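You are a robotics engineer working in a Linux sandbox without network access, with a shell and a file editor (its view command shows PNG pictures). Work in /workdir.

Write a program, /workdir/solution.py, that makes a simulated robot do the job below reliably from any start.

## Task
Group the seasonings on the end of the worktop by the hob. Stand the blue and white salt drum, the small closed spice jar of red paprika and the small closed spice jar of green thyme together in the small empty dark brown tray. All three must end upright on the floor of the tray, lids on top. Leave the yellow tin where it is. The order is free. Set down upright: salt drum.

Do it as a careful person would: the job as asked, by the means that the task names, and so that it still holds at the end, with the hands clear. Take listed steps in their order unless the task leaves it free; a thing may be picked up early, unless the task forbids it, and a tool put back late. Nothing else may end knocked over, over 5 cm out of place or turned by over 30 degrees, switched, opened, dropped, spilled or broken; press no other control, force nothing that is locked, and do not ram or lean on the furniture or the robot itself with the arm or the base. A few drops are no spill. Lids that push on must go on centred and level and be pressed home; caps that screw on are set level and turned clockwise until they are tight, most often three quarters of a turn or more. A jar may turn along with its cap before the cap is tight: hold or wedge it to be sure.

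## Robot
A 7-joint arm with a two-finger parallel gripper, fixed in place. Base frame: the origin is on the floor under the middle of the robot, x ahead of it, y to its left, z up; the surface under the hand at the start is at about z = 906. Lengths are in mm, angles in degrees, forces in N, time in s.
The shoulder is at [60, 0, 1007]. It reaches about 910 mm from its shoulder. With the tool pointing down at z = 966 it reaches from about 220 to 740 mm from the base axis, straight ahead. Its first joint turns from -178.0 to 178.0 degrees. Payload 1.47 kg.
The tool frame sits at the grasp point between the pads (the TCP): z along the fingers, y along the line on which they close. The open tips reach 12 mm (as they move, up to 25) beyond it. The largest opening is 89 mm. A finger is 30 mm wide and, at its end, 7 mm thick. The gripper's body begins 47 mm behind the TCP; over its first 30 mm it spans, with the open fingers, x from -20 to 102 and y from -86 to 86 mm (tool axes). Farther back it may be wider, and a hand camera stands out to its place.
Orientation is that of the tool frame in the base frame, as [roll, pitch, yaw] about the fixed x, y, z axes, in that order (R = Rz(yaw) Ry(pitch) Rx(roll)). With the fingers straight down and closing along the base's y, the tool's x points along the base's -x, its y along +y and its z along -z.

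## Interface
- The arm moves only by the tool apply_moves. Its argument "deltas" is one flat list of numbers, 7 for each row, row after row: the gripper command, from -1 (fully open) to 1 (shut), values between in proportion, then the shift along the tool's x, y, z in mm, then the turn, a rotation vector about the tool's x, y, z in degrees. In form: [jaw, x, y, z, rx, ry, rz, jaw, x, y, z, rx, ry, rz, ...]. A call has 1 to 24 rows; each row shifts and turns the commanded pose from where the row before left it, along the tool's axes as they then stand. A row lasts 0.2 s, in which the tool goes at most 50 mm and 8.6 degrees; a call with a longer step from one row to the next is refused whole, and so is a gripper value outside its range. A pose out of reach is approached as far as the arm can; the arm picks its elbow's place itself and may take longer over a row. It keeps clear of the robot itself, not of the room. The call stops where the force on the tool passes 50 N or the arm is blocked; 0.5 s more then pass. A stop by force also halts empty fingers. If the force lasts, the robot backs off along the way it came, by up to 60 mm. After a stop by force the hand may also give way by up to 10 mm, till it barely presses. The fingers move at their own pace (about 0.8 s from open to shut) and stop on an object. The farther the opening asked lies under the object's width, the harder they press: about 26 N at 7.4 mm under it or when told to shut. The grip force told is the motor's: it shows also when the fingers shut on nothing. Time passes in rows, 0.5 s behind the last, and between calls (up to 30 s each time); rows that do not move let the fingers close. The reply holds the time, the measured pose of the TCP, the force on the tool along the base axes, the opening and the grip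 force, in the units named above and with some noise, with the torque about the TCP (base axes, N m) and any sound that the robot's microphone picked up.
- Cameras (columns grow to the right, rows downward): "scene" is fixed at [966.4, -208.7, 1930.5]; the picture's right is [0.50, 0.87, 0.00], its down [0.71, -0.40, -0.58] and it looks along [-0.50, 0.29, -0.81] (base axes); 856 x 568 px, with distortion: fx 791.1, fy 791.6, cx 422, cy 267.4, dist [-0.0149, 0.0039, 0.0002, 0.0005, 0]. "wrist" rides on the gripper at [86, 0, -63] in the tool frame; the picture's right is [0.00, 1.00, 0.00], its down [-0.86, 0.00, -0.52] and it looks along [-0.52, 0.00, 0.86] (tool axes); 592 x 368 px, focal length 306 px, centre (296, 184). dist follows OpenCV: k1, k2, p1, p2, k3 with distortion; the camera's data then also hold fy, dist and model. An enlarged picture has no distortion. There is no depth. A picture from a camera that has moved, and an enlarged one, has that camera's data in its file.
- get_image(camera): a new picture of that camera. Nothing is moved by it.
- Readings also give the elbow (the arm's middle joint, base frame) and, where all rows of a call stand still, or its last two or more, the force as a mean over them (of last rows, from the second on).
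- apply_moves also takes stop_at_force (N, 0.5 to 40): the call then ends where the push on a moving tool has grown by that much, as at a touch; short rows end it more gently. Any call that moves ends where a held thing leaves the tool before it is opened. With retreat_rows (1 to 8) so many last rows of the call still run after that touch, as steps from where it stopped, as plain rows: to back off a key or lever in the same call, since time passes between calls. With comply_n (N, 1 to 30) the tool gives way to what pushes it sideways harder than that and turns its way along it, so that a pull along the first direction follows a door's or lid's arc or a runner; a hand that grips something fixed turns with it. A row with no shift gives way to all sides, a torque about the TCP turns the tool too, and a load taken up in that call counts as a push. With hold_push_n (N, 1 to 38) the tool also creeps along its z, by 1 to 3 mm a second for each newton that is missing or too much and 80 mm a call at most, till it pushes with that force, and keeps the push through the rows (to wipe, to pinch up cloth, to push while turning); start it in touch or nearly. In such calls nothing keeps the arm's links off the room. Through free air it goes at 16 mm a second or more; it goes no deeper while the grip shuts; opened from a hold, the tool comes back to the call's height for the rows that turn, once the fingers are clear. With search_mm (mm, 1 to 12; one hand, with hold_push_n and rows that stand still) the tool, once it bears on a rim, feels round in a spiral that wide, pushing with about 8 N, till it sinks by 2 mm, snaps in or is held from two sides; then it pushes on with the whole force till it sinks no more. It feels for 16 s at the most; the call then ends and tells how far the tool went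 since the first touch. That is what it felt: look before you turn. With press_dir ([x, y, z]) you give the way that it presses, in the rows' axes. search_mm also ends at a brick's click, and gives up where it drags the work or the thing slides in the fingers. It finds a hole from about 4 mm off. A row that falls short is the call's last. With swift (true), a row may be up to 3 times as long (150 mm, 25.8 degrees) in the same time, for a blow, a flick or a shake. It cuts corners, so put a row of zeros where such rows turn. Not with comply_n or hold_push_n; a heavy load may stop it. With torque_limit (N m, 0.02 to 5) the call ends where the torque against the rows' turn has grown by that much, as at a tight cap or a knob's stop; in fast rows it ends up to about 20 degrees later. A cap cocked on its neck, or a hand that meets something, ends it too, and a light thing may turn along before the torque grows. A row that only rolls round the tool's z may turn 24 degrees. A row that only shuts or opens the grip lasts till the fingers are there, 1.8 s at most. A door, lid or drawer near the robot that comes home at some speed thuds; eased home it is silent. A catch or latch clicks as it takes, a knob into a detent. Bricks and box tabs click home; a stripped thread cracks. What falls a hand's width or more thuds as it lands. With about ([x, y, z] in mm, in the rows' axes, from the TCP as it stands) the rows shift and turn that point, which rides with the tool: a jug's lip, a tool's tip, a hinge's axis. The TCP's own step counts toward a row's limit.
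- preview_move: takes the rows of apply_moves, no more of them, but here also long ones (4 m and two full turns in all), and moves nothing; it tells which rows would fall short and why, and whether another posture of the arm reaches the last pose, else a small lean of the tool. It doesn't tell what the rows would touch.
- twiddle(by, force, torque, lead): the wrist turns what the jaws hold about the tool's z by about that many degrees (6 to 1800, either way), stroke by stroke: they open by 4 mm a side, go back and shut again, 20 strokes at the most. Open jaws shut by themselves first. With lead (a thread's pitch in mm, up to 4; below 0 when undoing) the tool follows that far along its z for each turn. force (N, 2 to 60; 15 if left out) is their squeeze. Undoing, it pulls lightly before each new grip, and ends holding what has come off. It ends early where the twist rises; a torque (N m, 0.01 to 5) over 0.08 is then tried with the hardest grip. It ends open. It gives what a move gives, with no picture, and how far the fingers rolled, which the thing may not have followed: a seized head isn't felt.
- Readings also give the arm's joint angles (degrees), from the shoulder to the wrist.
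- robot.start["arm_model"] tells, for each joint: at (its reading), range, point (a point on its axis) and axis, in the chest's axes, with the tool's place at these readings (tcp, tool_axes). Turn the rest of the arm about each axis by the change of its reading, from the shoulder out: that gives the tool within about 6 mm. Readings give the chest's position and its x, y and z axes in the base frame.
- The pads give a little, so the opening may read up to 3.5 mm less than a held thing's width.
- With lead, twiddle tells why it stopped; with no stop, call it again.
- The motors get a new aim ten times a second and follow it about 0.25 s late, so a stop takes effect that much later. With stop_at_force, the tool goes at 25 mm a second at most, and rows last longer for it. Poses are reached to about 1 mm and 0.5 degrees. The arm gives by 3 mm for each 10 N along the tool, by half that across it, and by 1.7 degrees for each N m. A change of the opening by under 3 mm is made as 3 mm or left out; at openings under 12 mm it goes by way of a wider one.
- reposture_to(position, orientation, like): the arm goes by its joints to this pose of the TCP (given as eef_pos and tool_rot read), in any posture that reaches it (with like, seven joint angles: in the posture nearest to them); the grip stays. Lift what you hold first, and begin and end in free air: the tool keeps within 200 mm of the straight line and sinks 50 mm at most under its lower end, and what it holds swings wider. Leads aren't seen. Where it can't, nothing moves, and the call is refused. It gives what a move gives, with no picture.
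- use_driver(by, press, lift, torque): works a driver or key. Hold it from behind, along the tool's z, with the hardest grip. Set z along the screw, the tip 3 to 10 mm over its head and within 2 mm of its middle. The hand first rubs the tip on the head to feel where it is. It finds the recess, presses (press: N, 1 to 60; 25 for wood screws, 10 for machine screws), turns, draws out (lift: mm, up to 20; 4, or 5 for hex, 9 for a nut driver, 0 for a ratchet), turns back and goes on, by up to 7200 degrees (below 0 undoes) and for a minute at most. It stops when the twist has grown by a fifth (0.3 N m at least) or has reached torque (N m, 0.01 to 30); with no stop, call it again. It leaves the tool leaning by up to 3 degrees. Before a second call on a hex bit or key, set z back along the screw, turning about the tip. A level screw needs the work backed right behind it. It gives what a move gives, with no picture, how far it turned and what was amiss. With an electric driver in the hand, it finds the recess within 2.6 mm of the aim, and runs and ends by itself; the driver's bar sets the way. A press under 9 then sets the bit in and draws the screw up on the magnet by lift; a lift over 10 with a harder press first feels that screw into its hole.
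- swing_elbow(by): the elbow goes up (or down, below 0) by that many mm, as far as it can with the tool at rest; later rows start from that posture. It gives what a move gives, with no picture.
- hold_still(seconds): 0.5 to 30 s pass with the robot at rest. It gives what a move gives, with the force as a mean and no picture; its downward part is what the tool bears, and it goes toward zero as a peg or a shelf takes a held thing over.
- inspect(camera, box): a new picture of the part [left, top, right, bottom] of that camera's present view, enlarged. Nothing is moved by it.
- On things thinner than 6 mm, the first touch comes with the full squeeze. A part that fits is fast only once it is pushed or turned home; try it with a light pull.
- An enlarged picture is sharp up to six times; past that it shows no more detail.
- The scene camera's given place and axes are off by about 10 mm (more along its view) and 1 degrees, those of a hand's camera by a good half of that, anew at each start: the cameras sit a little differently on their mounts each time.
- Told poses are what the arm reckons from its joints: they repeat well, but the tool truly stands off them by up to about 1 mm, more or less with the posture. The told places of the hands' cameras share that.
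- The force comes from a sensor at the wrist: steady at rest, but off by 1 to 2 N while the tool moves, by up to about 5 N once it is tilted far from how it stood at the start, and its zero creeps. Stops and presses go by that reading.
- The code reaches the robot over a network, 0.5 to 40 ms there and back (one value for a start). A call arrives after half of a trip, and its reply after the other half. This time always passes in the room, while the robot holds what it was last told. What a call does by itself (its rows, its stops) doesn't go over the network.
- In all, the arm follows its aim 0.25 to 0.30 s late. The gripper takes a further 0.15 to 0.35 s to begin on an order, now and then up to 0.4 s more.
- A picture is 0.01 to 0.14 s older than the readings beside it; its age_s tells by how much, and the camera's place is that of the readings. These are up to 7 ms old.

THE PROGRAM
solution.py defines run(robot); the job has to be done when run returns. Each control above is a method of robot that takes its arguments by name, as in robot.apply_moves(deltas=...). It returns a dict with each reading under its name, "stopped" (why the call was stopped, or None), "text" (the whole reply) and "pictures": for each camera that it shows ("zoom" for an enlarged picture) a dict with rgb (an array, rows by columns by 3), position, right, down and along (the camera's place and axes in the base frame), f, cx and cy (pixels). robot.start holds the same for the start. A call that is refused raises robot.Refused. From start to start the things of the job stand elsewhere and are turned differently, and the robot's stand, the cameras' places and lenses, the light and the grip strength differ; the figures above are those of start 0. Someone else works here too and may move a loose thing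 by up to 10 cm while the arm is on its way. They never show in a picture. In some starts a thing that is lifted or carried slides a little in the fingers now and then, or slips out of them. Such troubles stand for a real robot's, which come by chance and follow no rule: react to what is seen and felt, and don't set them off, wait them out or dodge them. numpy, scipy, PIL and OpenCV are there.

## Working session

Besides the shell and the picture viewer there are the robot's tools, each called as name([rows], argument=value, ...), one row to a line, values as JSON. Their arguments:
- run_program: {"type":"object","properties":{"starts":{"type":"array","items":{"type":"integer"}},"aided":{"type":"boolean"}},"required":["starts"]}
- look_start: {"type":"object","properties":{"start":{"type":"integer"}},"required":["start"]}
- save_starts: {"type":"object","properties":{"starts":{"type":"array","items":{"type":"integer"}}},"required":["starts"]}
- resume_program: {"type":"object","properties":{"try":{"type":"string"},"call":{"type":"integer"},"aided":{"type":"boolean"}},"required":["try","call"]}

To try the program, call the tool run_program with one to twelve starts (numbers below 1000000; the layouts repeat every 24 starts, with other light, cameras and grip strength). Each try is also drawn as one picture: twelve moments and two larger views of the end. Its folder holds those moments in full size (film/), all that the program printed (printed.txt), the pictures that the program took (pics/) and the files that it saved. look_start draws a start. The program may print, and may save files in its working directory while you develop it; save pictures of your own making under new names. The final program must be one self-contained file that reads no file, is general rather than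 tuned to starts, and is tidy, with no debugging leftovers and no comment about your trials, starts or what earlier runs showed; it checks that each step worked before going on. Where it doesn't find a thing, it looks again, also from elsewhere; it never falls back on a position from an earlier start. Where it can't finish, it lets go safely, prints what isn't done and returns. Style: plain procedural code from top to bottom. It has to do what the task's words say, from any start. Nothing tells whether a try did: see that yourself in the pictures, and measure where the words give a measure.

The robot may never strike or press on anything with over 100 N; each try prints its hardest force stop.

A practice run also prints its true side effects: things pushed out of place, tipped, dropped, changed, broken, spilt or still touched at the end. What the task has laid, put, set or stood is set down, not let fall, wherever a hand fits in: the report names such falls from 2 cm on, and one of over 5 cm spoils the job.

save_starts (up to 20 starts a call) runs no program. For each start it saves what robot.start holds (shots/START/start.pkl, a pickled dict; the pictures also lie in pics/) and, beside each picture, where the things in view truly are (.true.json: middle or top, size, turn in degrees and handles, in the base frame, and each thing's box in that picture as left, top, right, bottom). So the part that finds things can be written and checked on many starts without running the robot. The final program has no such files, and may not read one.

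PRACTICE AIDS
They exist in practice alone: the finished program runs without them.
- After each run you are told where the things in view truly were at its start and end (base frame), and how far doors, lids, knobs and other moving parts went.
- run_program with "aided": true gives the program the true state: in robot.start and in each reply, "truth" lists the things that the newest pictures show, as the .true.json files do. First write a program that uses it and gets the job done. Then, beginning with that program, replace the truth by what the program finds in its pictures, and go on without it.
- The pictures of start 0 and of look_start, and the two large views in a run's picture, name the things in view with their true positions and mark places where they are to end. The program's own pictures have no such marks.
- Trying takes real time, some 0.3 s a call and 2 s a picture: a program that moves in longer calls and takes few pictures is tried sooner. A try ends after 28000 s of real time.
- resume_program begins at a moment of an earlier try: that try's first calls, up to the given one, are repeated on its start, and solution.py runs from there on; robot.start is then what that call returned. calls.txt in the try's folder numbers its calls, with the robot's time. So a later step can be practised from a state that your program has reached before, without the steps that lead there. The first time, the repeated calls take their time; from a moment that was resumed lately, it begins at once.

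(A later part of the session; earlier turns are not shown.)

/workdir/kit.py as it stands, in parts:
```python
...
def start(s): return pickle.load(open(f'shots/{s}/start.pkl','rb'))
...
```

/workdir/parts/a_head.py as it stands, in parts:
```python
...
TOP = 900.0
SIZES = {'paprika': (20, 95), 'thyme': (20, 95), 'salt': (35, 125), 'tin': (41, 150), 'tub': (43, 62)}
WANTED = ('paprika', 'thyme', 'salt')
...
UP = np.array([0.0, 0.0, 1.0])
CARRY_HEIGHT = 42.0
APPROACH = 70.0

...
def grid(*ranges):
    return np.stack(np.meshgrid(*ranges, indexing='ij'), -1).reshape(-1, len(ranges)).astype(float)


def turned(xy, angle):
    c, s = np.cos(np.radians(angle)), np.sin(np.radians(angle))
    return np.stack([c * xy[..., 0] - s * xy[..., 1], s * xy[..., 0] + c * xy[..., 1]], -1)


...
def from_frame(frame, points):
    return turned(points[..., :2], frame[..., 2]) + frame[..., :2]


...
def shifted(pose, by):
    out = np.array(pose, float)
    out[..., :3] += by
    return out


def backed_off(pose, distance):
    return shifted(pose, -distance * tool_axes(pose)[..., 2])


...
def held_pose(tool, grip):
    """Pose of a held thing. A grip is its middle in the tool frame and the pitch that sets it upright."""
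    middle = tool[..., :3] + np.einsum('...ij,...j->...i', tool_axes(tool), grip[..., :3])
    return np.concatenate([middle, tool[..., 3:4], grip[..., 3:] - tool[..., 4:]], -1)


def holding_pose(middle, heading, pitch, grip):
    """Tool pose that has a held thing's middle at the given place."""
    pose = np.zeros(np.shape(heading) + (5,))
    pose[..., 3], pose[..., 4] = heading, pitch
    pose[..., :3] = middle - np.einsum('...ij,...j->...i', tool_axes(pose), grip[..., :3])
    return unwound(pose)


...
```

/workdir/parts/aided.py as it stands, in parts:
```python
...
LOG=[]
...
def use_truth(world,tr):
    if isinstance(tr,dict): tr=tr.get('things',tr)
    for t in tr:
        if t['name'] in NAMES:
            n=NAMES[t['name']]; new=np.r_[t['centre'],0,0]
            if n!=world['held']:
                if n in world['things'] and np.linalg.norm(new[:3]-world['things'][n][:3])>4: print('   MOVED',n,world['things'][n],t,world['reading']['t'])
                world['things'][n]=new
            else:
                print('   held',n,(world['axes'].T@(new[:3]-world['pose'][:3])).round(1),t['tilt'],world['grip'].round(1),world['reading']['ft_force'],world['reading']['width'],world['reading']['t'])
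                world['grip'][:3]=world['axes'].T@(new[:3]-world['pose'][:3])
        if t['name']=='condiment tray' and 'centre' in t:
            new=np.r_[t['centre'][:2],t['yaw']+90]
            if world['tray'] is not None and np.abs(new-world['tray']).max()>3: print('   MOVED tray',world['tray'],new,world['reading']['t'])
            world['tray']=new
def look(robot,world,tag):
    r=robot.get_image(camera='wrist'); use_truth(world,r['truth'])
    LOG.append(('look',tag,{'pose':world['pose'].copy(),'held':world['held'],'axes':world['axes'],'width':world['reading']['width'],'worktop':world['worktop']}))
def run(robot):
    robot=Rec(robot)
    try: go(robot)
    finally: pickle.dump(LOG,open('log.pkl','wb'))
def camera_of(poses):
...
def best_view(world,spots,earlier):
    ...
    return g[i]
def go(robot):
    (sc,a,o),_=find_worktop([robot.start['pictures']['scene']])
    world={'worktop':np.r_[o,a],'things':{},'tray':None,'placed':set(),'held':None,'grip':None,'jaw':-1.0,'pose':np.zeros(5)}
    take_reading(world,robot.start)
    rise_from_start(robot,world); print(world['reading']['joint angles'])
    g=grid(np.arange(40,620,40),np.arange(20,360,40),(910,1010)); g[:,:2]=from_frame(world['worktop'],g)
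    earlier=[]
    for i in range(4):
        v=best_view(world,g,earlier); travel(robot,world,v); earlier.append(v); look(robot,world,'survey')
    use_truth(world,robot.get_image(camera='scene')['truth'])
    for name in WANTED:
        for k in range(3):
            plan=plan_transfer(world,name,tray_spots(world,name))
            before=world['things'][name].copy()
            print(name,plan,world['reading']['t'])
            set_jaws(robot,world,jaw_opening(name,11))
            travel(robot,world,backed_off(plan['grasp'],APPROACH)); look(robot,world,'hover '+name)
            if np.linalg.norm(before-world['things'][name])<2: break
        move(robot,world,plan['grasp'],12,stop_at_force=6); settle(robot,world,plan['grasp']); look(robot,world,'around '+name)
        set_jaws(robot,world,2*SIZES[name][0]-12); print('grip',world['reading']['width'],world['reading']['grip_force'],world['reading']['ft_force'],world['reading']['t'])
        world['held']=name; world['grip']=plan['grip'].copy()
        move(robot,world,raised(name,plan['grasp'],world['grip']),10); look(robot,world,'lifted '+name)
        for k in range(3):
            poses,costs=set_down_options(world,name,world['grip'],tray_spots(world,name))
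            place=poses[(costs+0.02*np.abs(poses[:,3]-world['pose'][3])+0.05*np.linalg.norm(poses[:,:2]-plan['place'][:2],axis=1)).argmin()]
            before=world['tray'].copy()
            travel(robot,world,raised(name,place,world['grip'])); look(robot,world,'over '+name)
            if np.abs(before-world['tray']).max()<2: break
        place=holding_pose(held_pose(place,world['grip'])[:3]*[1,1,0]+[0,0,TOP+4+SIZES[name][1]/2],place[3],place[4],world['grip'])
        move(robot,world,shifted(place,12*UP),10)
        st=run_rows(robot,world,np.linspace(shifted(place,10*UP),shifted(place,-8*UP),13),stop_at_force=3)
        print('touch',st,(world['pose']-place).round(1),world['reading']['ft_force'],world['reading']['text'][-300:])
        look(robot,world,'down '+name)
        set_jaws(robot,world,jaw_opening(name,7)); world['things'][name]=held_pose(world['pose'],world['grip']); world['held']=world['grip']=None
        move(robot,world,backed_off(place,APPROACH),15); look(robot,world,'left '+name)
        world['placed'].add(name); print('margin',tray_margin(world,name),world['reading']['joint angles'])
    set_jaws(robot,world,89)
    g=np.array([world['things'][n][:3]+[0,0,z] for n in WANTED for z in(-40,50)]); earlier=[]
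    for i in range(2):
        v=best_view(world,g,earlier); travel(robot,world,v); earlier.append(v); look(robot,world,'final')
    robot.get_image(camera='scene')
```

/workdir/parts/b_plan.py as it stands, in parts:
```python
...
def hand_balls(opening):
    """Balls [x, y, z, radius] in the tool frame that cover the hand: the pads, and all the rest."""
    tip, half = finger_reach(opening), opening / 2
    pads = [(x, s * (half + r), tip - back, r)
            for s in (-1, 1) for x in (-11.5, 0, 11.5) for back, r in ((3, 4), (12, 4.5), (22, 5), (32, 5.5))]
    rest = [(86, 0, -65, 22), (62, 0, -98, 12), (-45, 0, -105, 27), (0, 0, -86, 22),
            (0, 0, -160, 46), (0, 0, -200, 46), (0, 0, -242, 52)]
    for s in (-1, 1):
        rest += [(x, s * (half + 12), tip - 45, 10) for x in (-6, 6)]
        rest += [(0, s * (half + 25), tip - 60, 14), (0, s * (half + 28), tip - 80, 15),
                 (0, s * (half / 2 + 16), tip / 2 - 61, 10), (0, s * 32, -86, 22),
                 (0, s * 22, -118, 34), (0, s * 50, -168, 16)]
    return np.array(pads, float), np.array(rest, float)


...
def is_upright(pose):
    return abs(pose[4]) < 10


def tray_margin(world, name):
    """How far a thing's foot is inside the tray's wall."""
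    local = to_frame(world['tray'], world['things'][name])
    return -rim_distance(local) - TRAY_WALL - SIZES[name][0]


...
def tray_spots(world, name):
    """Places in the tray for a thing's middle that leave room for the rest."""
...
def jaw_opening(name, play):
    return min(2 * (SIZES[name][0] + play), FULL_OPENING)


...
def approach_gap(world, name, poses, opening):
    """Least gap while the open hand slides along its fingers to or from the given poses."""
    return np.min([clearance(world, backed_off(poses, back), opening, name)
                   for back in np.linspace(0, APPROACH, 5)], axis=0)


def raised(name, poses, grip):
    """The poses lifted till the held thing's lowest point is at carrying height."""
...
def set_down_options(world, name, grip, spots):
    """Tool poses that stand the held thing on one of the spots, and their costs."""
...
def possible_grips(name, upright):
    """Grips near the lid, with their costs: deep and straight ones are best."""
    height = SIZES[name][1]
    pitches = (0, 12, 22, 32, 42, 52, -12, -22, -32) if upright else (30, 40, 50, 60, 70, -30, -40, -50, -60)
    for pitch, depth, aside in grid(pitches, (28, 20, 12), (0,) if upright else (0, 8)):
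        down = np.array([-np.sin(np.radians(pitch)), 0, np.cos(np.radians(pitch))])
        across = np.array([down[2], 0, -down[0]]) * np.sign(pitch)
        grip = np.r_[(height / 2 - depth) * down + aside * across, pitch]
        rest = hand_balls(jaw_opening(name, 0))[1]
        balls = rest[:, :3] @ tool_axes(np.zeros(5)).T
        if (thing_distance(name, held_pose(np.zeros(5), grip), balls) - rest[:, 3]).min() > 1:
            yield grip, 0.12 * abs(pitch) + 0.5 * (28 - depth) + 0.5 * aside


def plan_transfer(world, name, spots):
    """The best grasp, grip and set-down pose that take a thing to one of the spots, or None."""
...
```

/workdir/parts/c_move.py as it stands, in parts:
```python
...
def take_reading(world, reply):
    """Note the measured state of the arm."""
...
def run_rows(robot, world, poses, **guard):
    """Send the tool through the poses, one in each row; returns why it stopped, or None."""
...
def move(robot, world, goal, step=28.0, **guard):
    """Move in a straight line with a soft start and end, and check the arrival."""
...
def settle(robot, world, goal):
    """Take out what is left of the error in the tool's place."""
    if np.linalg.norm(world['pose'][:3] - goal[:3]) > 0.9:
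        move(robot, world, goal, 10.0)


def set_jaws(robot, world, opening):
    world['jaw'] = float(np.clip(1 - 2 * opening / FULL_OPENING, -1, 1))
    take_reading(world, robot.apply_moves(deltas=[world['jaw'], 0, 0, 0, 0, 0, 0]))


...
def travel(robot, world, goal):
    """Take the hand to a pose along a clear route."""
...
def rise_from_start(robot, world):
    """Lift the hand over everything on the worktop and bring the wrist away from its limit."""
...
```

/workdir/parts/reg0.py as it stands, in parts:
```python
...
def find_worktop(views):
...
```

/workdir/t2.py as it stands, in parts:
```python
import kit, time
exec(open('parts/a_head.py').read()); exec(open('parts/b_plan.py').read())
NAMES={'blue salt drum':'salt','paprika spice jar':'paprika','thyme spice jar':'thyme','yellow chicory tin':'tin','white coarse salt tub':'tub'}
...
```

View /workdir/tmp/a.png

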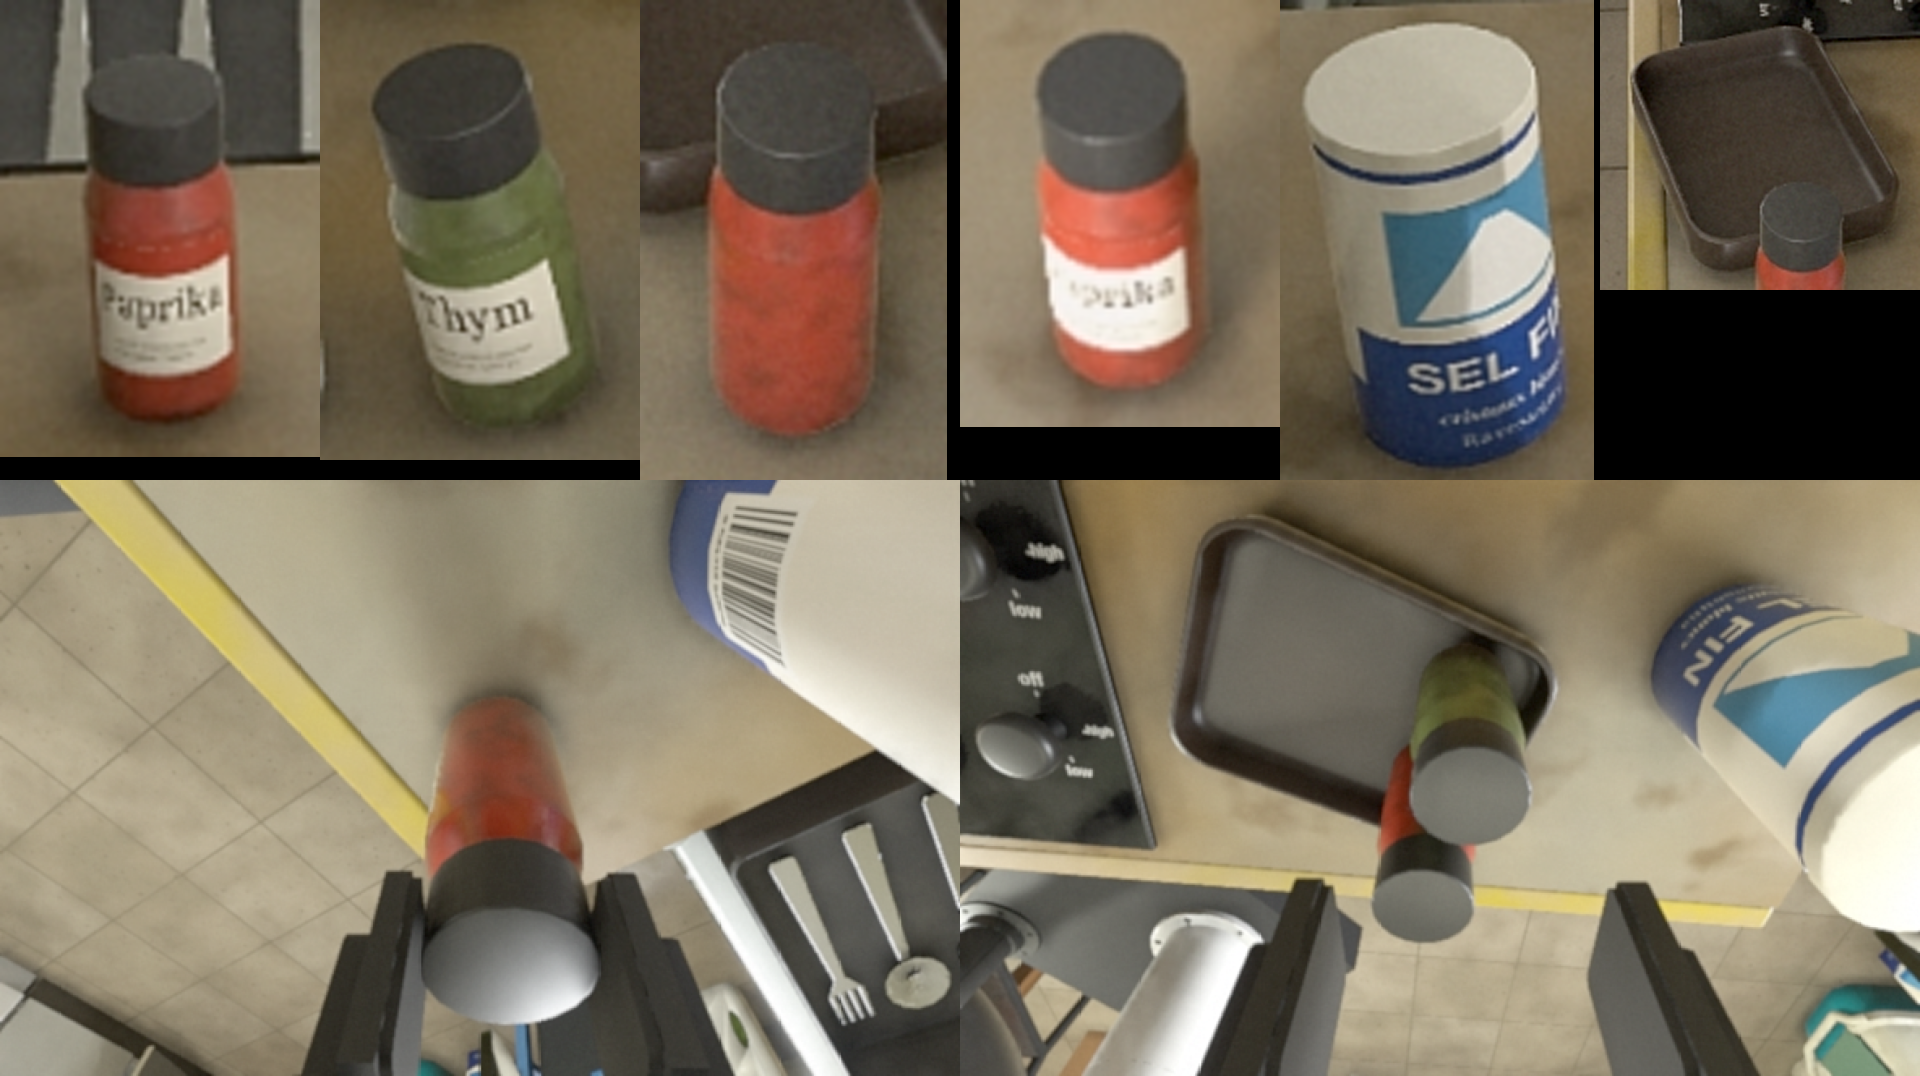

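```bash
cd /workdir; python3 - <<'E'
s=open('parts/b_plan.py').read()
s=s.replace("""    pads = [(x, s * (half + r), tip - back, r)
            for s in (-1, 1) for x in (-11.5, 0, 11.5) for back, r in ((3, 4), (12, 4.5), (22, 5), (32, 5.5))]""",
"""    pads = [(x * (15.5 - r), s * (half + r), tip - back, r)
            for s in (-1, 1) for x in (-1, 0, 1) for back, r in ((3, 4), (11, 4), (22, 7), (33, 7))]""")
s=s.replace("grid(pitches, (28, 20, 12), (0,) if upright else (0, 8))","grid(pitches, (40, 30, 21, 12), (0,) if upright else (0, 8))")
s=s.replace("0.5 * (28 - depth)","0.4 * (40 - depth)")
s=s.replace("for back in np.linspace(0, APPROACH, 5)], axis=0)","for back in np.linspace(0, APPROACH, 6)], axis=0)")
open('parts/b_plan.py','w').write(s)
s=open('parts/a_head.py').read()
s=s.replace("APPROACH = 70.0","APPROACH = 85.0")
open('parts/a_head.py','w').write(s)
s=open('parts/aided.py').read()
head=s[:s.index('def go(robot)')]
head=head.replace("    try: go(robot)\n","    import contextlib,traceback\n    try:\n        with open('out.txt','w') as f, contextlib.redirect_stdout(f):\n            try: go(robot)\n            except Exception: traceback.print_exc(file=f)\n")
head=head.replace("new=np.r_[t['centre'],0,0]","new=np.r_[t['centre'],0,t['tilt'] if t['tilt']>10 else 0]")
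body='''def go(robot):
    (sc,a,o),_=find_worktop([robot.start['pictures']['scene']])
    world={'worktop':np.r_[o,a],'things':{},'tray':None,'placed':set(),'held':None,'grip':None,'jaw':-1.0,'pose':np.zeros(5)}
    take_reading(world,robot.start)
    rise_from_start(robot,world); print(world['reading']['joint angles'])
    g=grid(np.arange(40,620,40),np.arange(20,360,40),(910,1010)); g[:,:2]=from_frame(world['worktop'],g)
    earlier=[]
    for i in range(4):
        v=best_view(world,g,earlier); travel(robot,world,v); earlier.append(v); look(robot,world,'survey')
    K={t['name']:np.array(t['centre'][:2]) for n,k,o in LOG if 'truth' in o for t in o['truth'] if 'ring knob' in t['name']}
    if 'front right ring knob' in K:
        a=round(a/45)*45; world['worktop']=np.r_[K['front right ring knob']-turned(np.array([355-255,15+385]),a),a]
    for it in range(6):
        todo=[n for n in WANTED if n not in world['placed']]
        if not todo: break
        try: one(robot,world,todo)
        except Trouble as e:
            print('TROUBLE',e,world['reading']['t']); world['held']=world['grip']=None
            take_reading(world,robot.hold_still(seconds=1.0)); look(robot,world,'trouble')
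            set_jaws(robot,world,70); move(robot,world,shifted(world['pose'],90*UP)); look(robot,world,'trouble')
            if any(not is_upright(p) for p in world['things'].values()): break
    set_jaws(robot,world,89)
    g=np.array([world['things'][n][:3]+[0,0,z] for n in WANTED for z in(-40,50)]); earlier=[]
    for i in range(2):
        v=best_view(world,g,earlier); travel(robot,world,v); earlier.append(v); look(robot,world,'final')
def one(robot,world,todo):
    for k in range(3):
        for name in todo:
            plan=plan_transfer(world,name,tray_spots(world,name))
            if plan: break
        before=world['things'][name].copy()
        print(name,plan['grip'].round(),plan['grasp'].round(),world['reading']['t'])
        set_jaws(robot,world,jaw_opening(name,11))
        travel(robot,world,backed_off(plan['grasp'],APPROACH)); look(robot,world,'hover '+name)
        if np.linalg.norm(before-world['things'][name])<2: break
    move(robot,world,plan['grasp'],12,stop_at_force=6); settle(robot,world,plan['grasp']); look(robot,world,'around '+name)
    set_jaws(robot,world,2*SIZES[name][0]-15); print('grip',world['reading']['width'],world['reading']['grip_force'],world['reading']['ft_force'],world['reading']['t'])
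    world['held']=name; world['grip']=plan['grip'].copy()
    move(robot,world,raised(name,plan['grasp'],world['grip']),10); look(robot,world,'lifted '+name)
    if raised(name,world['pose'],world['grip'])[2]>world['pose'][2]+4:
        move(robot,world,raised(name,world['pose'],world['grip']),10); look(robot,world,'lifted '+name)
    for k in range(3):
        poses,costs=set_down_options(world,name,world['grip'],tray_spots(world,name))
        place=poses[(costs+0.02*np.abs(poses[:,3]-world['pose'][3])+0.05*np.linalg.norm(poses[:,:2]-plan['place'][:2],axis=1)).argmin()]
        before=world['tray'].copy()
        travel(robot,world,raised(name,place,world['grip'])); look(robot,world,'over '+name)
        if np.abs(before-world['tray']).max()<2: break
    place=holding_pose(held_pose(place,world['grip'])[:3]*[1,1,0]+[0,0,TOP+4+SIZES[name][1]/2],place[3],place[4],world['grip'])
    move(robot,world,shifted(place,12*UP),10)
    st=run_rows(robot,world,np.linspace(shifted(place,10*UP),shifted(place,-8*UP),13),stop_at_force=3)
    print('touch',bool(st),(world['pose']-place).round(1),world['reading']['ft_force'])
    look(robot,world,'down '+name)
    set_jaws(robot,world,jaw_opening(name,7)); world['things'][name]=held_pose(world['pose'],world['grip']); world['held']=world['grip']=None
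    move(robot,world,backed_off(place,APPROACH),15); look(robot,world,'left '+name)
    world['placed'].add(name); print('margin',tray_margin(world,name),world['reading']['joint angles'])
'''
open('parts/aided.py','w').write(head+body)
E
cat parts/a_head.py parts/b_plan.py parts/c_move.py parts/reg0.py parts/aided.py > solution.py
```

```text
(no output)
```

run_program(starts=[1,3,4,5,7,9,10,11,12,13], aided=true)

```text
start 1: the program ran to its end; ended at 139 s after 76 calls; force stops 0; side effects: none; picture: runs/005_start1/film.png
truly, at the start (base frame, mm): blue salt drum middle [327.0, 426.0, 962.0], turned -40.0 degrees; condiment tray top [126.0, 391.0, 904.0], turned 131.0 degrees; paprika spice jar middle [261.0, 309.0, 947.0], turned 90.0 degrees; thyme spice jar middle [207.0, 602.0, 947.0], turned -179.0 degrees; condiment tray middle [126.0, 391.0, 912.0], turned 131.0 degrees
truly, at the end (base frame, mm): blue salt drum middle [112.0, 373.0, 966.0], turned -41.0 degrees; paprika spice jar middle [175.0, 403.0, 951.0], turned 101.0 degrees; thyme spice jar middle [140.0, 436.0, 951.0], turned 170.0 degrees; yellow chicory tin middle [330.0, 590.0, 975.0], turned -50.0 degrees; condiment tray middle [126.0, 391.0, 912.0], turned 131.0 degrees; back right ring knob middle [-15.0, 515.0, 922.0], turned to 0.0 degrees (shut 0.0, open 160.0); front left ring knob middle [-15.0, 435.0, 922.0], turned to 0.0 degrees (shut 0.0, open 160.0); moka pot lid middle [-160.0, 405.0, 1122.0], turned to -0.0 degrees (shut 0.0, open 100.0); back left ring knob middle [-15.0, 595.0, 922.0], turned to 0.0 degrees (shut 0.0, open 160.0); front right ring knob middle [-15.0, 355.0, 922.0], turned to 0.0 degrees (shut 0.0, open 160.0); moka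 pot top middle [-138.0, 405.0, 1068.0], turned 0.0 degrees; hob spark button middle [-15.0, 672.0, 907.0], slid to -0.0 (shut 0.0, open 2.0); white coarse salt tub middle [75.0, 780.0, 931.0], turned 100.0 degrees; moka pot boiler middle [-160.0, 405.0, 980.0], turned 0.0 degrees
truly, parts that move: moka pot lid turns from 0 (shut) to 100 (open) degrees: -0 at the start, -0 to -0 on the way, -0 at the end; back right ring knob turns from 0 (shut) to 160 (open) degrees: 0 at the start, 0 to 0 on the way, 0 at the end; front left ring knob turns from 0 (shut) to 160 (open) degrees: 0 at the start, 0 to 0 on the way, 0 at the end; back left ring knob turns from 0 (shut) to 160 (open) degrees: 0 at the start, 0 to 0 on the way, 0 at the end; front right ring knob turns from 0 (shut) to 160 (open) degrees: 0 at the start, 0 to 0 on the way, 0 at the end; hob spark button slides from 0 (shut) to 2 (open) mm: -0 at the start, -0 to -0 on the way, -0 at the end; candle drawer slides from 0 (shut) to 384 (open) mm: 0 at the start, 0 to 0 on the way, 0 at the end

start 3: the program ran to its end; ended at 138 s after 78 calls; force stops 0; side effects: none; picture: runs/005_start3/film.png
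truly, at the start (base frame, mm): blue salt drum middle [747.0, 140.0, 962.0], turned -52.0 degrees; condiment tray top [559.0, 245.0, 904.0], turned 100.0 degrees; paprika spice jar middle [509.0, 71.0, 947.0], turned 48.0 degrees; thyme spice jar middle [639.0, 385.0, 947.0], turned -135.0 degrees; moka pot lid middle [279.0, 364.0, 1122.0], turned to -0.0 degrees (shut 0.0, open 100.0); moka pot top middle [295.0, 348.0, 1068.0], turned -45.0 degrees; moka pot boiler middle [279.0, 364.0, 980.0], turned -45.0 degrees; front left ring knob middle [403.0, 283.0, 922.0], turned to 0.0 degrees (shut 0.0, open 160.0); front right ring knob middle [346.0, 226.0, 922.0], turned to 0.0 degrees (shut 0.0, open 160.0); back right ring knob middle [460.0, 339.0, 922.0], turned to 0.0 degrees (shut 0.0, open 160.0); back left ring knob middle [516.0, 396.0, 922.0], turned to 0.0 degrees (shut 0.0, open 160.0); condiment tray middle [559.0, 245.0, 912.0], turned 100.0 degrees; hob spark button middle [571.0, 450.0, 907.0], slid to -0.0 (shut 0.0, open 2.0)
truly, at the end (base frame, mm): blue salt drum middle [585.0, 244.0, 966.0], turned -52.0 degrees; paprika spice jar middle [519.0, 214.0, 951.0], turned 44.0 degrees; thyme spice jar middle [521.0, 262.0, 951.0], turned -105.0 degrees; moka pot lid middle [279.0, 364.0, 1122.0], turned to -0.0 degrees (shut 0.0, open 100.0); moka pot top middle [295.0, 348.0, 1068.0], turned -45.0 degrees; front right ring knob middle [346.0, 226.0, 922.0], turned to 0.0 degrees (shut 0.0, open 160.0); front left ring knob middle [403.0, 283.0, 922.0], turned to 0.0 degrees (shut 0.0, open 160.0); condiment tray middle [559.0, 245.0, 912.0], turned 100.0 degrees; moka pot boiler middle [279.0, 364.0, 980.0], turned -45.0 degrees; back right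 ring knob middle [460.0, 339.0, 922.0], turned to 0.0 degrees (shut 0.0, open 160.0); back left ring knob middle [516.0, 396.0, 922.0], turned to 0.0 degrees (shut 0.0, open 160.0)
truly, parts that move: moka pot lid turns from 0 (shut) to 100 (open) degrees: -0 at the start, -0 to -0 on the way, -0 at the end; front left ring knob turns from 0 (shut) to 160 (open) degrees: 0 at the start, 0 to 0 on the way, 0 at the end; front right ring knob turns from 0 (shut) to 160 (open) degrees: 0 at the start, 0 to 0 on the way, 0 at the end; back right ring knob turns from 0 (shut) to 160 (open) degrees: 0 at the start, 0 to 0 on the way, 0 at the end; back left ring knob turns from 0 (shut) to 160 (open) degrees: 0 at the start, 0 to 0 on the way, 0 at the end; hob spark button slides from 0 (shut) to 2 (open) mm: -0 at the start, -0 to -0 on the way, -0 at the end; candle drawer slides from 0 (shut) to 384 (open) mm: 0 at the start, 0 to 0 on the way, 0 at the end

start 4: the program ran to its end; ended at 148 s after 78 calls; force stops 0; side effects: none; picture: runs/005_start4/film.png
truly, at the start (base frame, mm): blue salt drum middle [543.0, -271.0, 962.0], turned 82.0 degrees; condiment tray top [426.0, -147.0, 904.0], turned -93.0 degrees; paprika spice jar middle [590.0, -367.0, 947.0], turned -111.0 degrees; thyme spice jar middle [638.0, -80.0, 947.0], turned 180.0 degrees; moka pot lid middle [405.0, 160.0, 1122.0], turned to -0.0 degrees (shut 0.0, open 100.0); moka pot top middle [405.0, 137.0, 1068.0], turned -90.0 degrees; front left ring knob middle [435.0, 15.0, 922.0], turned to 0.0 degrees (shut 0.0, open 160.0); front right ring knob middle [355.0, 15.0, 922.0], turned to 0.0 degrees (shut 0.0, open 160.0); moka pot boiler middle [405.0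, 160.0, 980.0], turned -90.0 degrees; back right ring knob middle [515.0, 15.0, 922.0], turned to 0.0 degrees (shut 0.0, open 160.0); back left ring knob middle [595.0, 15.0, 922.0], turned to 0.0 degrees (shut 0.0, open 160.0); condiment tray middle [426.0, -147.0, 912.0], turned -93.0 degrees; hob spark button middle [672.0, 15.0, 907.0], slid to -0.0 (shut 0.0, open 2.0); white coarse salt tub middle [780.0, -75.0, 931.0], turned 10.0 degrees; yellow chicory tin middle [688.0, -280.0, 975.0], turned -140.0 degrees; candle drawer middle [456.0, -205.0, 779.0], slid to 0.0 (shut 0.0, open 384.0)
truly, at the end (base frame, mm): blue salt drum middle [406.0, -147.0, 966.0], turned 82.0 degrees; condiment tray top [426.0, -147.0, 904.0], turned -93.0 degrees; paprika spice jar middle [469.0, -174.0, 951.0], turned -111.0 degrees; thyme spice jar middle [471.0, -126.0, 951.0], turned -180.0 degrees; condiment tray middle [426.0, -147.0, 912.0], turned -93.0 degrees; yellow chicory tin middle [688.0, -280.0, 975.0], turned -140.0 degrees; front left ring knob middle [435.0, 15.0, 922.0], turned to 0.0 degrees (shut 0.0, open 160.0); back right ring knob middle [515.0, 15.0, 922.0], turned to 0.0 degrees (shut 0.0, open 160.0); front right ring knob middle [355.0, 15.0, 922.0], turned to 0.0 degrees (shut 0.0, open 160.0); candle drawer middle [456.0, -205.0, 779.0], slid to 0.0 (shut 0.0, open 384.0); back left ring knob middle [595.0, 15.0, 922.0], turned to 0.0 degrees (shut 0.0, open 160.0); moka pot lid middle [405.0, 160.0, 1122.0], turned to -0.0 degrees (shut 0.0, open 100.0); hob spark button middle [672.0, 15.0, 907.0], slid to -0.0 (shut 0.0, open 2.0)
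truly, parts that move: moka pot lid turns from 0 (shut) to 100 (open) degrees: -0 at the start, -0 to -0 on the way, -0 at the end; front left ring knob turns from 0 (shut) to 160 (open) degrees: 0 at the start, 0 to 0 on the way, 0 at the end; front right ring knob turns from 0 (shut) to 160 (open) degrees: 0 at the start, 0 to 0 on the way, 0 at the end; back right ring knob turns from 0 (shut) to 160 (open) degrees: 0 at the start, 0 to 0 on the way, 0 at the end; back left ring knob turns from 0 (shut) to 160 (open) degrees: 0 at the start, 0 to 0 on the way, 0 at the end; hob spark button slides from 0 (shut) to 2 (open) mm: -0 at the start, -0 to -0 on the way, -0 at the end; candle drawer slides from 0 (shut) to 384 (open) mm: 0 at the start, 0 to 0 on the way, 0 at the end

start 5: the program ran to its end; ended at 128 s after 74 calls; force stops 0; side effects: none; picture: runs/005_start5/film.png
truly, at the start (base frame, mm): blue salt drum middle [581.0, 157.0, 962.0], turned -155.0 degrees; condiment tray top [455.0, 93.0, 904.0], turned 48.0 degrees; paprika spice jar middle [544.0, -7.0, 947.0], turned -135.0 degrees; thyme spice jar middle [603.0, 450.0, 947.0], turned 45.0 degrees; moka pot lid middle [244.0, 400.0, 1122.0], turned to -0.0 degrees (shut 0.0, open 100.0); moka pot top middle [260.0, 384.0, 1068.0], turned -45.0 degrees; front right ring knob middle [311.0, 262.0, 922.0], turned to 0.0 degrees (shut 0.0, open 160.0); moka pot boiler middle [244.0, 400.0, 980.0], turned -45.0 degrees; front left ring knob middle [368.0, 318.0, 922.0], turned to 0.0 degrees (shut 0.0, open 160.0); back right ring knob middle [424.0, 375.0, 922.0], turned to 0.0 degrees (shut 0.0, open 160.0); condiment tray middle [455.0, 93.0, 912.0], turned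 48.0 degrees; back left ring knob middle [481.0, 431.0, 922.0], turned to 0.0 degrees (shut 0.0, open 160.0); hob spark button middle [535.0, 486.0, 907.0], slid to -0.0 (shut 0.0, open 2.0)
truly, at the end (base frame, mm): blue salt drum middle [438.0, 108.0, 966.0], turned -156.0 degrees; condiment tray top [455.0, 93.0, 904.0], turned 48.0 degrees; paprika spice jar middle [472.0, 46.0, 951.0], turned -135.0 degrees; thyme spice jar middle [503.0, 81.0, 951.0], turned 52.0 degrees; condiment tray middle [455.0, 93.0, 912.0], turned 48.0 degrees; yellow chicory tin middle [728.0, 177.0, 975.0], turned -95.0 degrees; front right ring knob middle [311.0, 262.0, 922.0], turned to 0.0 degrees (shut 0.0, open 160.0); front left ring knob middle [368.0, 318.0, 922.0], turned to 0.0 degrees (shut 0.0, open 160.0); candle drawer middle [538.0, 178.0, 779.0], slid to 0.0 (shut 0.0, open 384.0); back right ring knob middle [424.0, 375.0, 922.0], turned to 0.0 degrees (shut 0.0, open 160.0); moka pot lid middle [244.0, 400.0, 1122.0], turned to -0.0 degrees (shut 0.0, open 100.0); moka pot top middle [260.0, 384.0, 1068.0], turned -45.0 degrees
truly, parts that move: moka pot lid turns from 0 (shut) to 100 (open) degrees: -0 at the start, -0 to -0 on the way, -0 at the end; front right ring knob turns from 0 (shut) to 160 (open) degrees: 0 at the start, 0 to 0 on the way, 0 at the end; front left ring knob turns from 0 (shut) to 160 (open) degrees: 0 at the start, 0 to 0 on the way, 0 at the end; back right ring knob turns from 0 (shut) to 160 (open) degrees: 0 at the start, 0 to 0 on the way, 0 at the end; back left ring knob turns from 0 (shut) to 160 (open) degrees: 0 at the start, 0 to 0 on the way, 0 at the end; hob spark button slides from 0 (shut) to 2 (open) mm: -0 at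 the start, -0 to -0 on the way, -0 at the end; candle drawer slides from 0 (shut) to 384 (open) mm: 0 at the start, 0 to 0 on the way, 0 at the end

start 7: the program ran to its end; ended at 143 s after 75 calls; force stops 0; side effects: none; picture: runs/005_start7/film.png
truly, at the start (base frame, mm): blue salt drum middle [317.0, 600.0, 962.0], turned 75.0 degrees; condiment tray top [153.0, 440.0, 904.0], turned -125.0 degrees; paprika spice jar middle [301.0, 516.0, 947.0], turned 91.0 degrees; thyme spice jar middle [80.0, 676.0, 947.0], turned -90.0 degrees; condiment tray middle [153.0, 440.0, 912.0], turned -125.0 degrees; yellow chicory tin middle [280.0, 726.0, 975.0], turned -50.0 degrees; candle drawer middle [205.0, 456.0, 779.0], slid to 0.0 (shut 0.0, open 384.0); table fork middle [600.0, 385.0, 826.0], turned 0.0 degrees; black cutlery tray middle [600.0, 475.0, 842.0], turned 0.0 degrees; table fork middle [600.0, 471.0, 826.0], turned 0.0 degrees; table spoon middle [601.0, 428.0, 828.0], turned 0.0 degrees; table spoon middle [601.0, 514.0, 828.0], turned 0.0 degrees; table fork middle [600.0, 557.0, 826.0], turned 0.0 degrees; front right ring knob middle [-15.0, 355.0, 922.0], turned to 0.0 degrees (shut 0.0, open 160.0); front left ring knob middle [-15.0, 435.0, 922.0], turned to 0.0 degrees (shut 0.0, open 160.0); knotted bread bag middle [515.0, 730.0, 900.0], turned 0.0 degrees
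truly, at the end (base frame, mm): blue salt drum middle [136.0, 455.0, 966.0], turned 75.0 degrees; paprika spice jar middle [203.0, 435.0, 951.0], turned 91.0 degrees; thyme spice jar middle [174.0, 395.0, 951.0], turned -96.0 degrees; condiment tray middle [153.0, 440.0, 912.0], turned -125.0 degrees; back right ring knob middle [-15.0, 515.0, 922.0], turned to 0.0 degrees (shut 0.0, open 160.0); front left ring knob middle [-15.0, 435.0, 922.0], turned to 0.0 degrees (shut 0.0, open 160.0); back left ring knob middle [-15.0, 595.0, 922.0], turned to 0.0 degrees (shut 0.0, open 160.0); moka pot lid middle [-160.0, 405.0, 1122.0], turned to -0.0 degrees (shut 0.0, open 100.0); moka pot top middle [-137.0, 405.0, 1068.0], turned 0.0 degrees; front right ring knob middle [-15.0, 355.0, 922.0], turned to 0.0 degrees (shut 0.0, open 160.0); hob spark button middle [-15.0, 672.0, 907.0], slid to -0.0 (shut 0.0, open 2.0); moka pot boiler middle [-160.0, 405.0, 980.0], turned 0.0 degrees; yellow chicory tin middle [280.0, 726.0, 975.0], turned -50.0 degrees; white coarse salt tub middle [75.0, 780.0, 931.0], turned 100.0 degrees; candle drawer middle [205.0, 456.0, 779.0], slid to 0.0 (shut 0.0, open 384.0)
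truly, parts that move: candle drawer slides from 0 (shut) to 384 (open) mm: 0 at the start, 0 to 0 on the way, 0 at the end; front right ring knob turns from 0 (shut) to 160 (open) degrees: 0 at the start, 0 to 0 on the way, 0 at the end; front left ring knob turns from 0 (shut) to 160 (open) degrees: 0 at the start, 0 to 0 on the way, 0 at the end; moka pot lid turns from 0 (shut) to 100 (open) degrees: -0 at the start, -0 to -0 on the way, -0 at the end; back right ring knob turns from 0 (shut) to 160 (open) degrees: 0 at the start, 0 to 0 on the way, 0 at the end; back left ring knob turns from 0 (shut) to 160 (open) degrees: 0 at the start, 0 to 0 on the way, 0 at the end; hob spark button slides from 0 (shut) to 2 (open) mm: -0 at the start, -0 to -0 on the way, -0 at the end

start 9: the program ran to its end; ended at 139 s after 76 calls; force stops 0; side effects: none; picture: runs/005_start9/film.png
truly, at the start (base frame, mm): blue salt drum middle [672.0, 171.0, 962.0], turned -85.0 degrees; condiment tray top [408.0, 111.0, 904.0], turned -47.0 degrees; paprika spice jar middle [565.0, 64.0, 947.0], turned -137.0 degrees; thyme spice jar middle [554.0, 441.0, 947.0], turned -135.0 degrees; condiment tray middle [408.0, 111.0, 912.0], turned -47.0 degrees
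truly, at the end (base frame, mm): blue salt drum middle [399.0, 100.0, 966.0], turned -87.0 degrees; paprika spice jar middle [457.0, 123.0, 951.0], turned -136.0 degrees; thyme spice jar middle [424.0, 158.0, 951.0], turned -124.0 degrees; condiment tray middle [408.0, 112.0, 912.0], turned -47.0 degrees; front right ring knob middle [276.0, 297.0, 922.0], turned to 0.0 degrees (shut 0.0, open 160.0); front left ring knob middle [332.0, 354.0, 922.0], turned to 0.0 degrees (shut 0.0, open 160.0); moka pot lid middle [209.0, 435.0, 1122.0], turned to -0.0 degrees (shut 0.0, open 100.0); moka pot top middle [224.0, 419.0, 1068.0], turned -45.0 degrees; back right ring knob middle [389.0, 410.0, 922.0], turned to 0.0 degrees (shut 0.0, open 160.0); candle drawer middle [503.0, 213.0, 779.0], slid to 0.0 (shut 0.0, open 384.0); moka pot boiler middle [209.0, 435.0, 980.0], turned -45.0 degrees; back left ring knob middle [445.0, 467.0, 922.0], turned to 0.0 degrees (shut 0.0, open 160.0); yellow chicory tin middle [731.0, 335.0, 975.0], turned -95.0 degrees
truly, parts that move: front right ring knob turns from 0 (shut) to 160 (open) degrees: 0 at the start, 0 to 0 on the way, 0 at the end; front left ring knob turns from 0 (shut) to 160 (open) degrees: 0 at the start, 0 to 0 on the way, 0 at the end; moka pot lid turns from 0 (shut) to 100 (open) degrees: -0 at the start, -0 to -0 on the way, -0 at the end; back right ring knob turns from 0 (shut) to 160 (open) degrees: 0 at the start, 0 to 0 on the way, 0 at the end; back left ring knob turns from 0 (shut) to 160 (open) degrees: 0 at the start, 0 to 0 on the way, 0 at the end; candle drawer slides from 0 (shut) to 384 (open) mm: 0 at the start, 0 to 0 on the way, 0 at the end; hob spark button slides from 0 (shut) to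 2 (open) mm: -0 at the start, -0 to -0 on the way, -0 at the end

start 10: the program ran to its end; ended at 128 s after 72 calls; force stops 0; side effects: none; picture: runs/005_start10/film.png
truly, at the start (base frame, mm): blue salt drum middle [652.0, 146.0, 962.0], turned -140.0 degrees; condiment tray top [446.0, 169.0, 904.0], turned 28.0 degrees; paprika spice jar middle [550.0, 84.0, 947.0], turned -135.0 degrees; thyme spice jar middle [557.0, 373.0, 947.0], turned -135.0 degrees; condiment tray middle [446.0, 169.0, 912.0], turned 28.0 degrees; front right ring knob middle [311.0, 262.0, 922.0], turned to 0.0 degrees (shut 0.0, open 160.0); front left ring knob middle [368.0, 318.0, 922.0], turned to 0.0 degrees (shut 0.0, open 160.0); moka pot top middle [260.0, 384.0, 1068.0], turned -45.0 degrees; back right ring knob middle [424.0, 375.0, 922.0], turned to 0.0 degrees (shut 0.0, open 160.0); back left ring knob middle [481.0, 431.0, 922.0], turned to 0.0 degrees (shut 0.0, open 160.0); yellow chicory tin middle [734.0, 267.0, 975.0], turned -95.0 degrees; moka pot boiler middle [244.0, 400.0, 980.0], turned -45.0 degrees; candle drawer middle [538.0, 178.0, 779.0], slid to 0.0 (shut 0.0, open 384.0); hob spark button middle [535.0, 486.0, 907.0], slid to -0.0 (shut 0.0, open 2.0)
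truly, at the end (base frame, mm): blue salt drum middle [436.0, 189.0, 966.0], turned -140.0 degrees; paprika spice jar middle [488.0, 142.0, 951.0], turned -136.0 degrees; thyme spice jar middle [445.0, 119.0, 951.0], turned 165.0 degrees; back right ring knob middle [424.0, 375.0, 922.0], turned to 0.0 degrees (shut 0.0, open 160.0); front left ring knob middle [368.0, 318.0, 922.0], turned to 0.0 degrees (shut 0.0, open 160.0); condiment tray middle [446.0, 169.0, 912.0], turned 28.0 degrees; back left ring knob middle [481.0, 431.0, 922.0], turned to 0.0 degrees (shut 0.0, open 160.0); moka pot lid middle [244.0, 400.0, 1122.0], turned to -0.0 degrees (shut 0.0, open 100.0); moka pot top middle [260.0, 384.0, 1068.0], turned -45.0 degrees; front right ring knob middle [311.0, 262.0, 922.0], turned to 0.0 degrees (shut 0.0, open 160.0); yellow chicory tin middle [734.0, 267.0, 975.0], turned -95.0 degrees; hob spark button middle [535.0, 486.0, 907.0], slid to -0.0 (shut 0.0, open 2.0); moka pot boiler middle [244.0, 400.0, 980.0], turned -45.0 degrees; white coarse salt tub middle [675.0, 499.0, 931.0], turned 55.0 degrees; candle drawer middle [538.0, 178.0, 779.0], slid to 0.0 (shut 0.0, open 384.0)
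truly, parts that move: front right ring knob turns from 0 (shut) to 160 (open) degrees: 0 at the start, 0 to 0 on the way, 0 at the end; front left ring knob turns from 0 (shut) to 160 (open) degrees: 0 at the start, 0 to 0 on the way, 0 at the end; back right ring knob turns from 0 (shut) to 160 (open) degrees: 0 at the start, 0 to 0 on the way, 0 at the end; back left ring knob turns from 0 (shut) to 160 (open) degrees: 0 at the start, 0 to 0 on the way, 0 at the end; candle drawer slides from 0 (shut) to 384 (open) mm: 0 at the start, 0 to 0 on the way, 0 at the end; hob spark button slides from 0 (shut) to 2 (open) mm: -0 at the start, -0 to -0 on the way, -0 at the end; moka pot lid turns from 0 (shut) to 100 (open) degrees: -0 at the start, -0 to -0 on the way, -0 at the end

start 11: the program ran to its end; ended at 132 s after 75 calls; force stops 0; side effects: none; picture: runs/005_start11/film.png
truly, at the start (base frame, mm): blue salt drum middle [665.0, 146.0, 962.0], turned -25.0 degrees; condiment tray top [479.0, 242.0, 904.0], turned 134.0 degrees; paprika spice jar middle [498.0, 61.0, 947.0], turned 151.0 degrees; thyme spice jar middle [576.0, 201.0, 947.0], turned 50.0 degrees; moka pot lid middle [279.0, 435.0, 1122.0], turned to -0.0 degrees (shut 0.0, open 100.0); moka pot top middle [295.0, 419.0, 1068.0], turned -45.0 degrees; front right ring knob middle [346.0, 297.0, 922.0], turned to 0.0 degrees (shut 0.0, open 160.0); front left ring knob middle [403.0, 354.0, 922.0], turned to 0.0 degrees (shut 0.0, open 160.0); condiment tray middle [479.0, 242.0, 912.0], turned 134.0 degrees; moka pot boiler middle [279.0, 435.0, 980.0], turned -45.0 degrees; back right ring knob middle [460.0, 410.0, 922.0], turned to 0.0 degrees (shut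 0.0, open 160.0); back left ring knob middle [516.0, 467.0, 922.0], turned to 0.0 degrees (shut 0.0, open 160.0); yellow chicory tin middle [766.0, 209.0, 975.0], turned -95.0 degrees; hob spark button middle [571.0, 521.0, 907.0], slid to -0.0 (shut 0.0, open 2.0)
truly, at the end (base frame, mm): blue salt drum middle [496.0, 255.0, 966.0], turned -56.0 degrees; paprika spice jar middle [464.0, 195.0, 951.0], turned 150.0 degrees; thyme spice jar middle [432.0, 231.0, 951.0], turned 50.0 degrees; front right ring knob middle [346.0, 297.0, 922.0], turned to 0.0 degrees (shut 0.0, open 160.0); condiment tray middle [479.0, 242.0, 912.0], turned 134.0 degrees; moka pot lid middle [279.0, 435.0, 1122.0], turned to -0.0 degrees (shut 0.0, open 100.0); front left ring knob middle [403.0, 354.0, 922.0], turned to 0.0 degrees (shut 0.0, open 160.0); moka pot top middle [295.0, 419.0, 1068.0], turned -45.0 degrees; back right ring knob middle [460.0, 410.0, 922.0], turned to 0.0 degrees (shut 0.0, open 160.0); moka pot boiler middle [279.0, 435.0, 980.0], turned -45.0 degrees; back left ring knob middle [516.0, 467.0, 922.0], turned to 0.0 degrees (shut 0.0, open 160.0); yellow chicory tin middle [766.0, 209.0, 975.0], turned -95.0 degrees; candle drawer middle [574.0, 213.0, 779.0], slid to 0.0 (shut 0.0, open 384.0); hob spark button middle [571.0, 521.0, 907.0], slid to -0.0 (shut 0.0, open 2.0)
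truly, parts that move: moka pot lid turns from 0 (shut) to 100 (open) degrees: -0 at the start, -0 to -0 on the way, -0 at the end; front right ring knob turns from 0 (shut) to 160 (open) degrees: 0 at the start, 0 to 0 on the way, 0 at the end; front left ring knob turns from 0 (shut) to 160 (open) degrees: 0 at the start, 0 to 0 on the way, 0 at the end; back right ring knob turns from 0 (shut) to 160 (open) degrees: 0 at the start, 0 to 0 on the way, 0 at the end; back left ring knob turns from 0 (shut) to 160 (open) degrees: 0 at the start, 0 to 0 on the way, 0 at the end; hob spark button slides from 0 (shut) to 2 (open) mm: -0 at the start, -0 to -0 on the way, -0 at the end; candle drawer slides from 0 (shut) to 384 (open) mm: 0 at the start, 0 to 0 on the way, 0 at the end

start 12: the program ran to its end; ended at 104 s after 58 calls; force stops 0; side effects: none; picture: runs/005_start12/film.png
truly, at the start (base frame, mm): blue salt drum middle [608.0, 119.0, 962.0], turned -157.0 degrees; condiment tray top [412.0, 182.0, 904.0], turned -120.0 degrees; paprika spice jar middle [512.0, 96.0, 947.0], turned -135.0 degrees; thyme spice jar middle [546.0, 419.0, 947.0], turned -43.0 degrees; moka pot lid middle [279.0, 435.0, 1122.0], turned to -0.0 degrees (shut 0.0, open 100.0); moka pot top middle [295.0, 419.0, 1068.0], turned -45.0 degrees; moka pot boiler middle [279.0, 435.0, 980.0], turned -45.0 degrees; front right ring knob middle [346.0, 297.0, 922.0], turned to 0.0 degrees (shut 0.0, open 160.0); front left ring knob middle [403.0, 354.0, 922.0], turned to 0.0 degrees (shut 0.0, open 160.0); back right ring knob middle [460.0, 410.0, 922.0], turned to 0.0 degrees (shut 0.0, open 160.0); condiment tray middle [412.0, 182.0, 912.0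], turned -120.0 degrees; back left ring knob middle [516.0, 467.0, 922.0], turned to 0.0 degrees (shut 0.0, open 160.0); hob spark button middle [571.0, 521.0, 907.0], slid to -0.0 (shut 0.0, open 2.0)
truly, at the end (base frame, mm): blue salt drum middle [390.0, 190.0, 966.0], turned -157.0 degrees; paprika spice jar middle [439.0, 140.0, 951.0], turned -138.0 degrees; thyme spice jar middle [546.0, 419.0, 947.0], turned -43.0 degrees; condiment tray middle [412.0, 182.0, 912.0], turned -120.0 degrees; front right ring knob middle [346.0, 297.0, 922.0], turned to 0.0 degrees (shut 0.0, open 160.0); front left ring knob middle [403.0, 354.0, 922.0], turned to 0.0 degrees (shut 0.0, open 160.0); moka pot top middle [295.0, 419.0, 1068.0], turned -45.0 degrees; moka pot lid middle [279.0, 435.0, 1122.0], turned to -0.0 degrees (shut 0.0, open 100.0); back right ring knob middle [460.0, 410.0, 922.0], turned to 0.0 degrees (shut 0.0, open 160.0); moka pot boiler middle [279.0, 435.0, 980.0], turned -45.0 degrees; yellow chicory tin middle [696.0, 280.0, 975.0], turned -95.0 degrees; back left ring knob middle [516.0, 467.0, 922.0], turned to 0.0 degrees (shut 0.0, open 160.0); hob spark button middle [571.0, 521.0, 907.0], slid to -0.0 (shut 0.0, open 2.0)
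truly, parts that move: moka pot lid turns from 0 (shut) to 100 (open) degrees: -0 at the start, -0 to -0 on the way, -0 at the end; front right ring knob turns from 0 (shut) to 160 (open) degrees: 0 at the start, 0 to 0 on the way, 0 at the end; front left ring knob turns from 0 (shut) to 160 (open) degrees: 0 at the start, 0 to 0 on the way, 0 at the end; back right ring knob turns from 0 (shut) to 160 (open) degrees: 0 at the start, 0 to 0 on the way, 0 at the end; back left ring knob turns from 0 (shut) to 160 (open) degrees: 0 at the start, 0 to 0 on the way, 0 at the end; hob spark button slides from 0 (shut) to 2 (open) mm: -0 at the start, -0 to -0 on the way, -0 at the end

start 13: the program ran to its end; ended at 184 s after 95 calls; force stops 0; side effects: none; picture: runs/005_start13/film.png
truly, at the start (base frame, mm): blue salt drum middle [620.0, 163.0, 962.0], turned -108.0 degrees; condiment tray top [424.0, 213.0, 904.0], turned -66.0 degrees; paprika spice jar middle [633.0, 60.0, 947.0], turned -52.0 degrees; thyme spice jar middle [648.0, 302.0, 947.0], turned -135.0 degrees; condiment tray middle [424.0, 213.0, 912.0], turned -66.0 degrees; front right ring knob middle [346.0, 297.0, 922.0], turned to 0.0 degrees (shut 0.0, open 160.0)
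truly, at the end (base frame, mm): blue salt drum middle [403.0, 199.0, 966.0], turned -44.0 degrees; condiment tray top [424.0, 213.0, 904.0], turned -66.0 degrees; paprika spice jar middle [474.0, 209.0, 951.0], turned -52.0 degrees; thyme spice jar middle [447.0, 249.0, 951.0], turned 178.0 degrees; condiment tray middle [424.0, 213.0, 912.0], turned -66.0 degrees; front right ring knob middle [346.0, 297.0, 922.0], turned to 0.0 degrees (shut 0.0, open 160.0); moka pot lid middle [279.0, 435.0, 1122.0], turned to -0.0 degrees (shut 0.0, open 100.0); front left ring knob middle [403.0, 354.0, 922.0], turned to 0.0 degrees (shut 0.0, open 160.0); moka pot top middle [295.0, 419.0, 1068.0], turned -45.0 degrees; back right ring knob middle [460.0, 410.0, 922.0], turned to 0.0 degrees (shut 0.0, open 160.0); moka pot boiler middle [279.0, 435.0, 980.0], turned -45.0 degrees; back left ring knob middle [516.0, 467.0, 922.0], turned to 0.0 degrees (shut 0.0, open 160.0); yellow chicory tin middle [749.0, 227.0, 975.0], turned -95.0 degrees; hob spark button middle [571.0, 521.0, 907.0], slid to -0.0 (shut 0.0, open 2.0)
truly, parts that move: front right ring knob turns from 0 (shut) to 160 (open) degrees: 0 at the start, 0 to 0 on the way, 0 at the end; front left ring knob turns from 0 (shut) to 160 (open) degrees: 0 at the start, 0 to 0 on the way, 0 at the end; moka pot lid turns from 0 (shut) to 100 (open) degrees: -0 at the start, -0 to -0 on the way, -0 at the end; back right ring knob turns from 0 (shut) to 160 (open) degrees: 0 at the start, 0 to 0 on the way, 0 at the end; back left ring knob turns from 0 (shut) to 160 (open) degrees: 0 at the start, 0 to 0 on the way, 0 at the end; hob spark button slides from 0 (shut) to 2 (open) mm: -0 at the start, -0 to -0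 on the way, -0 at the end
```

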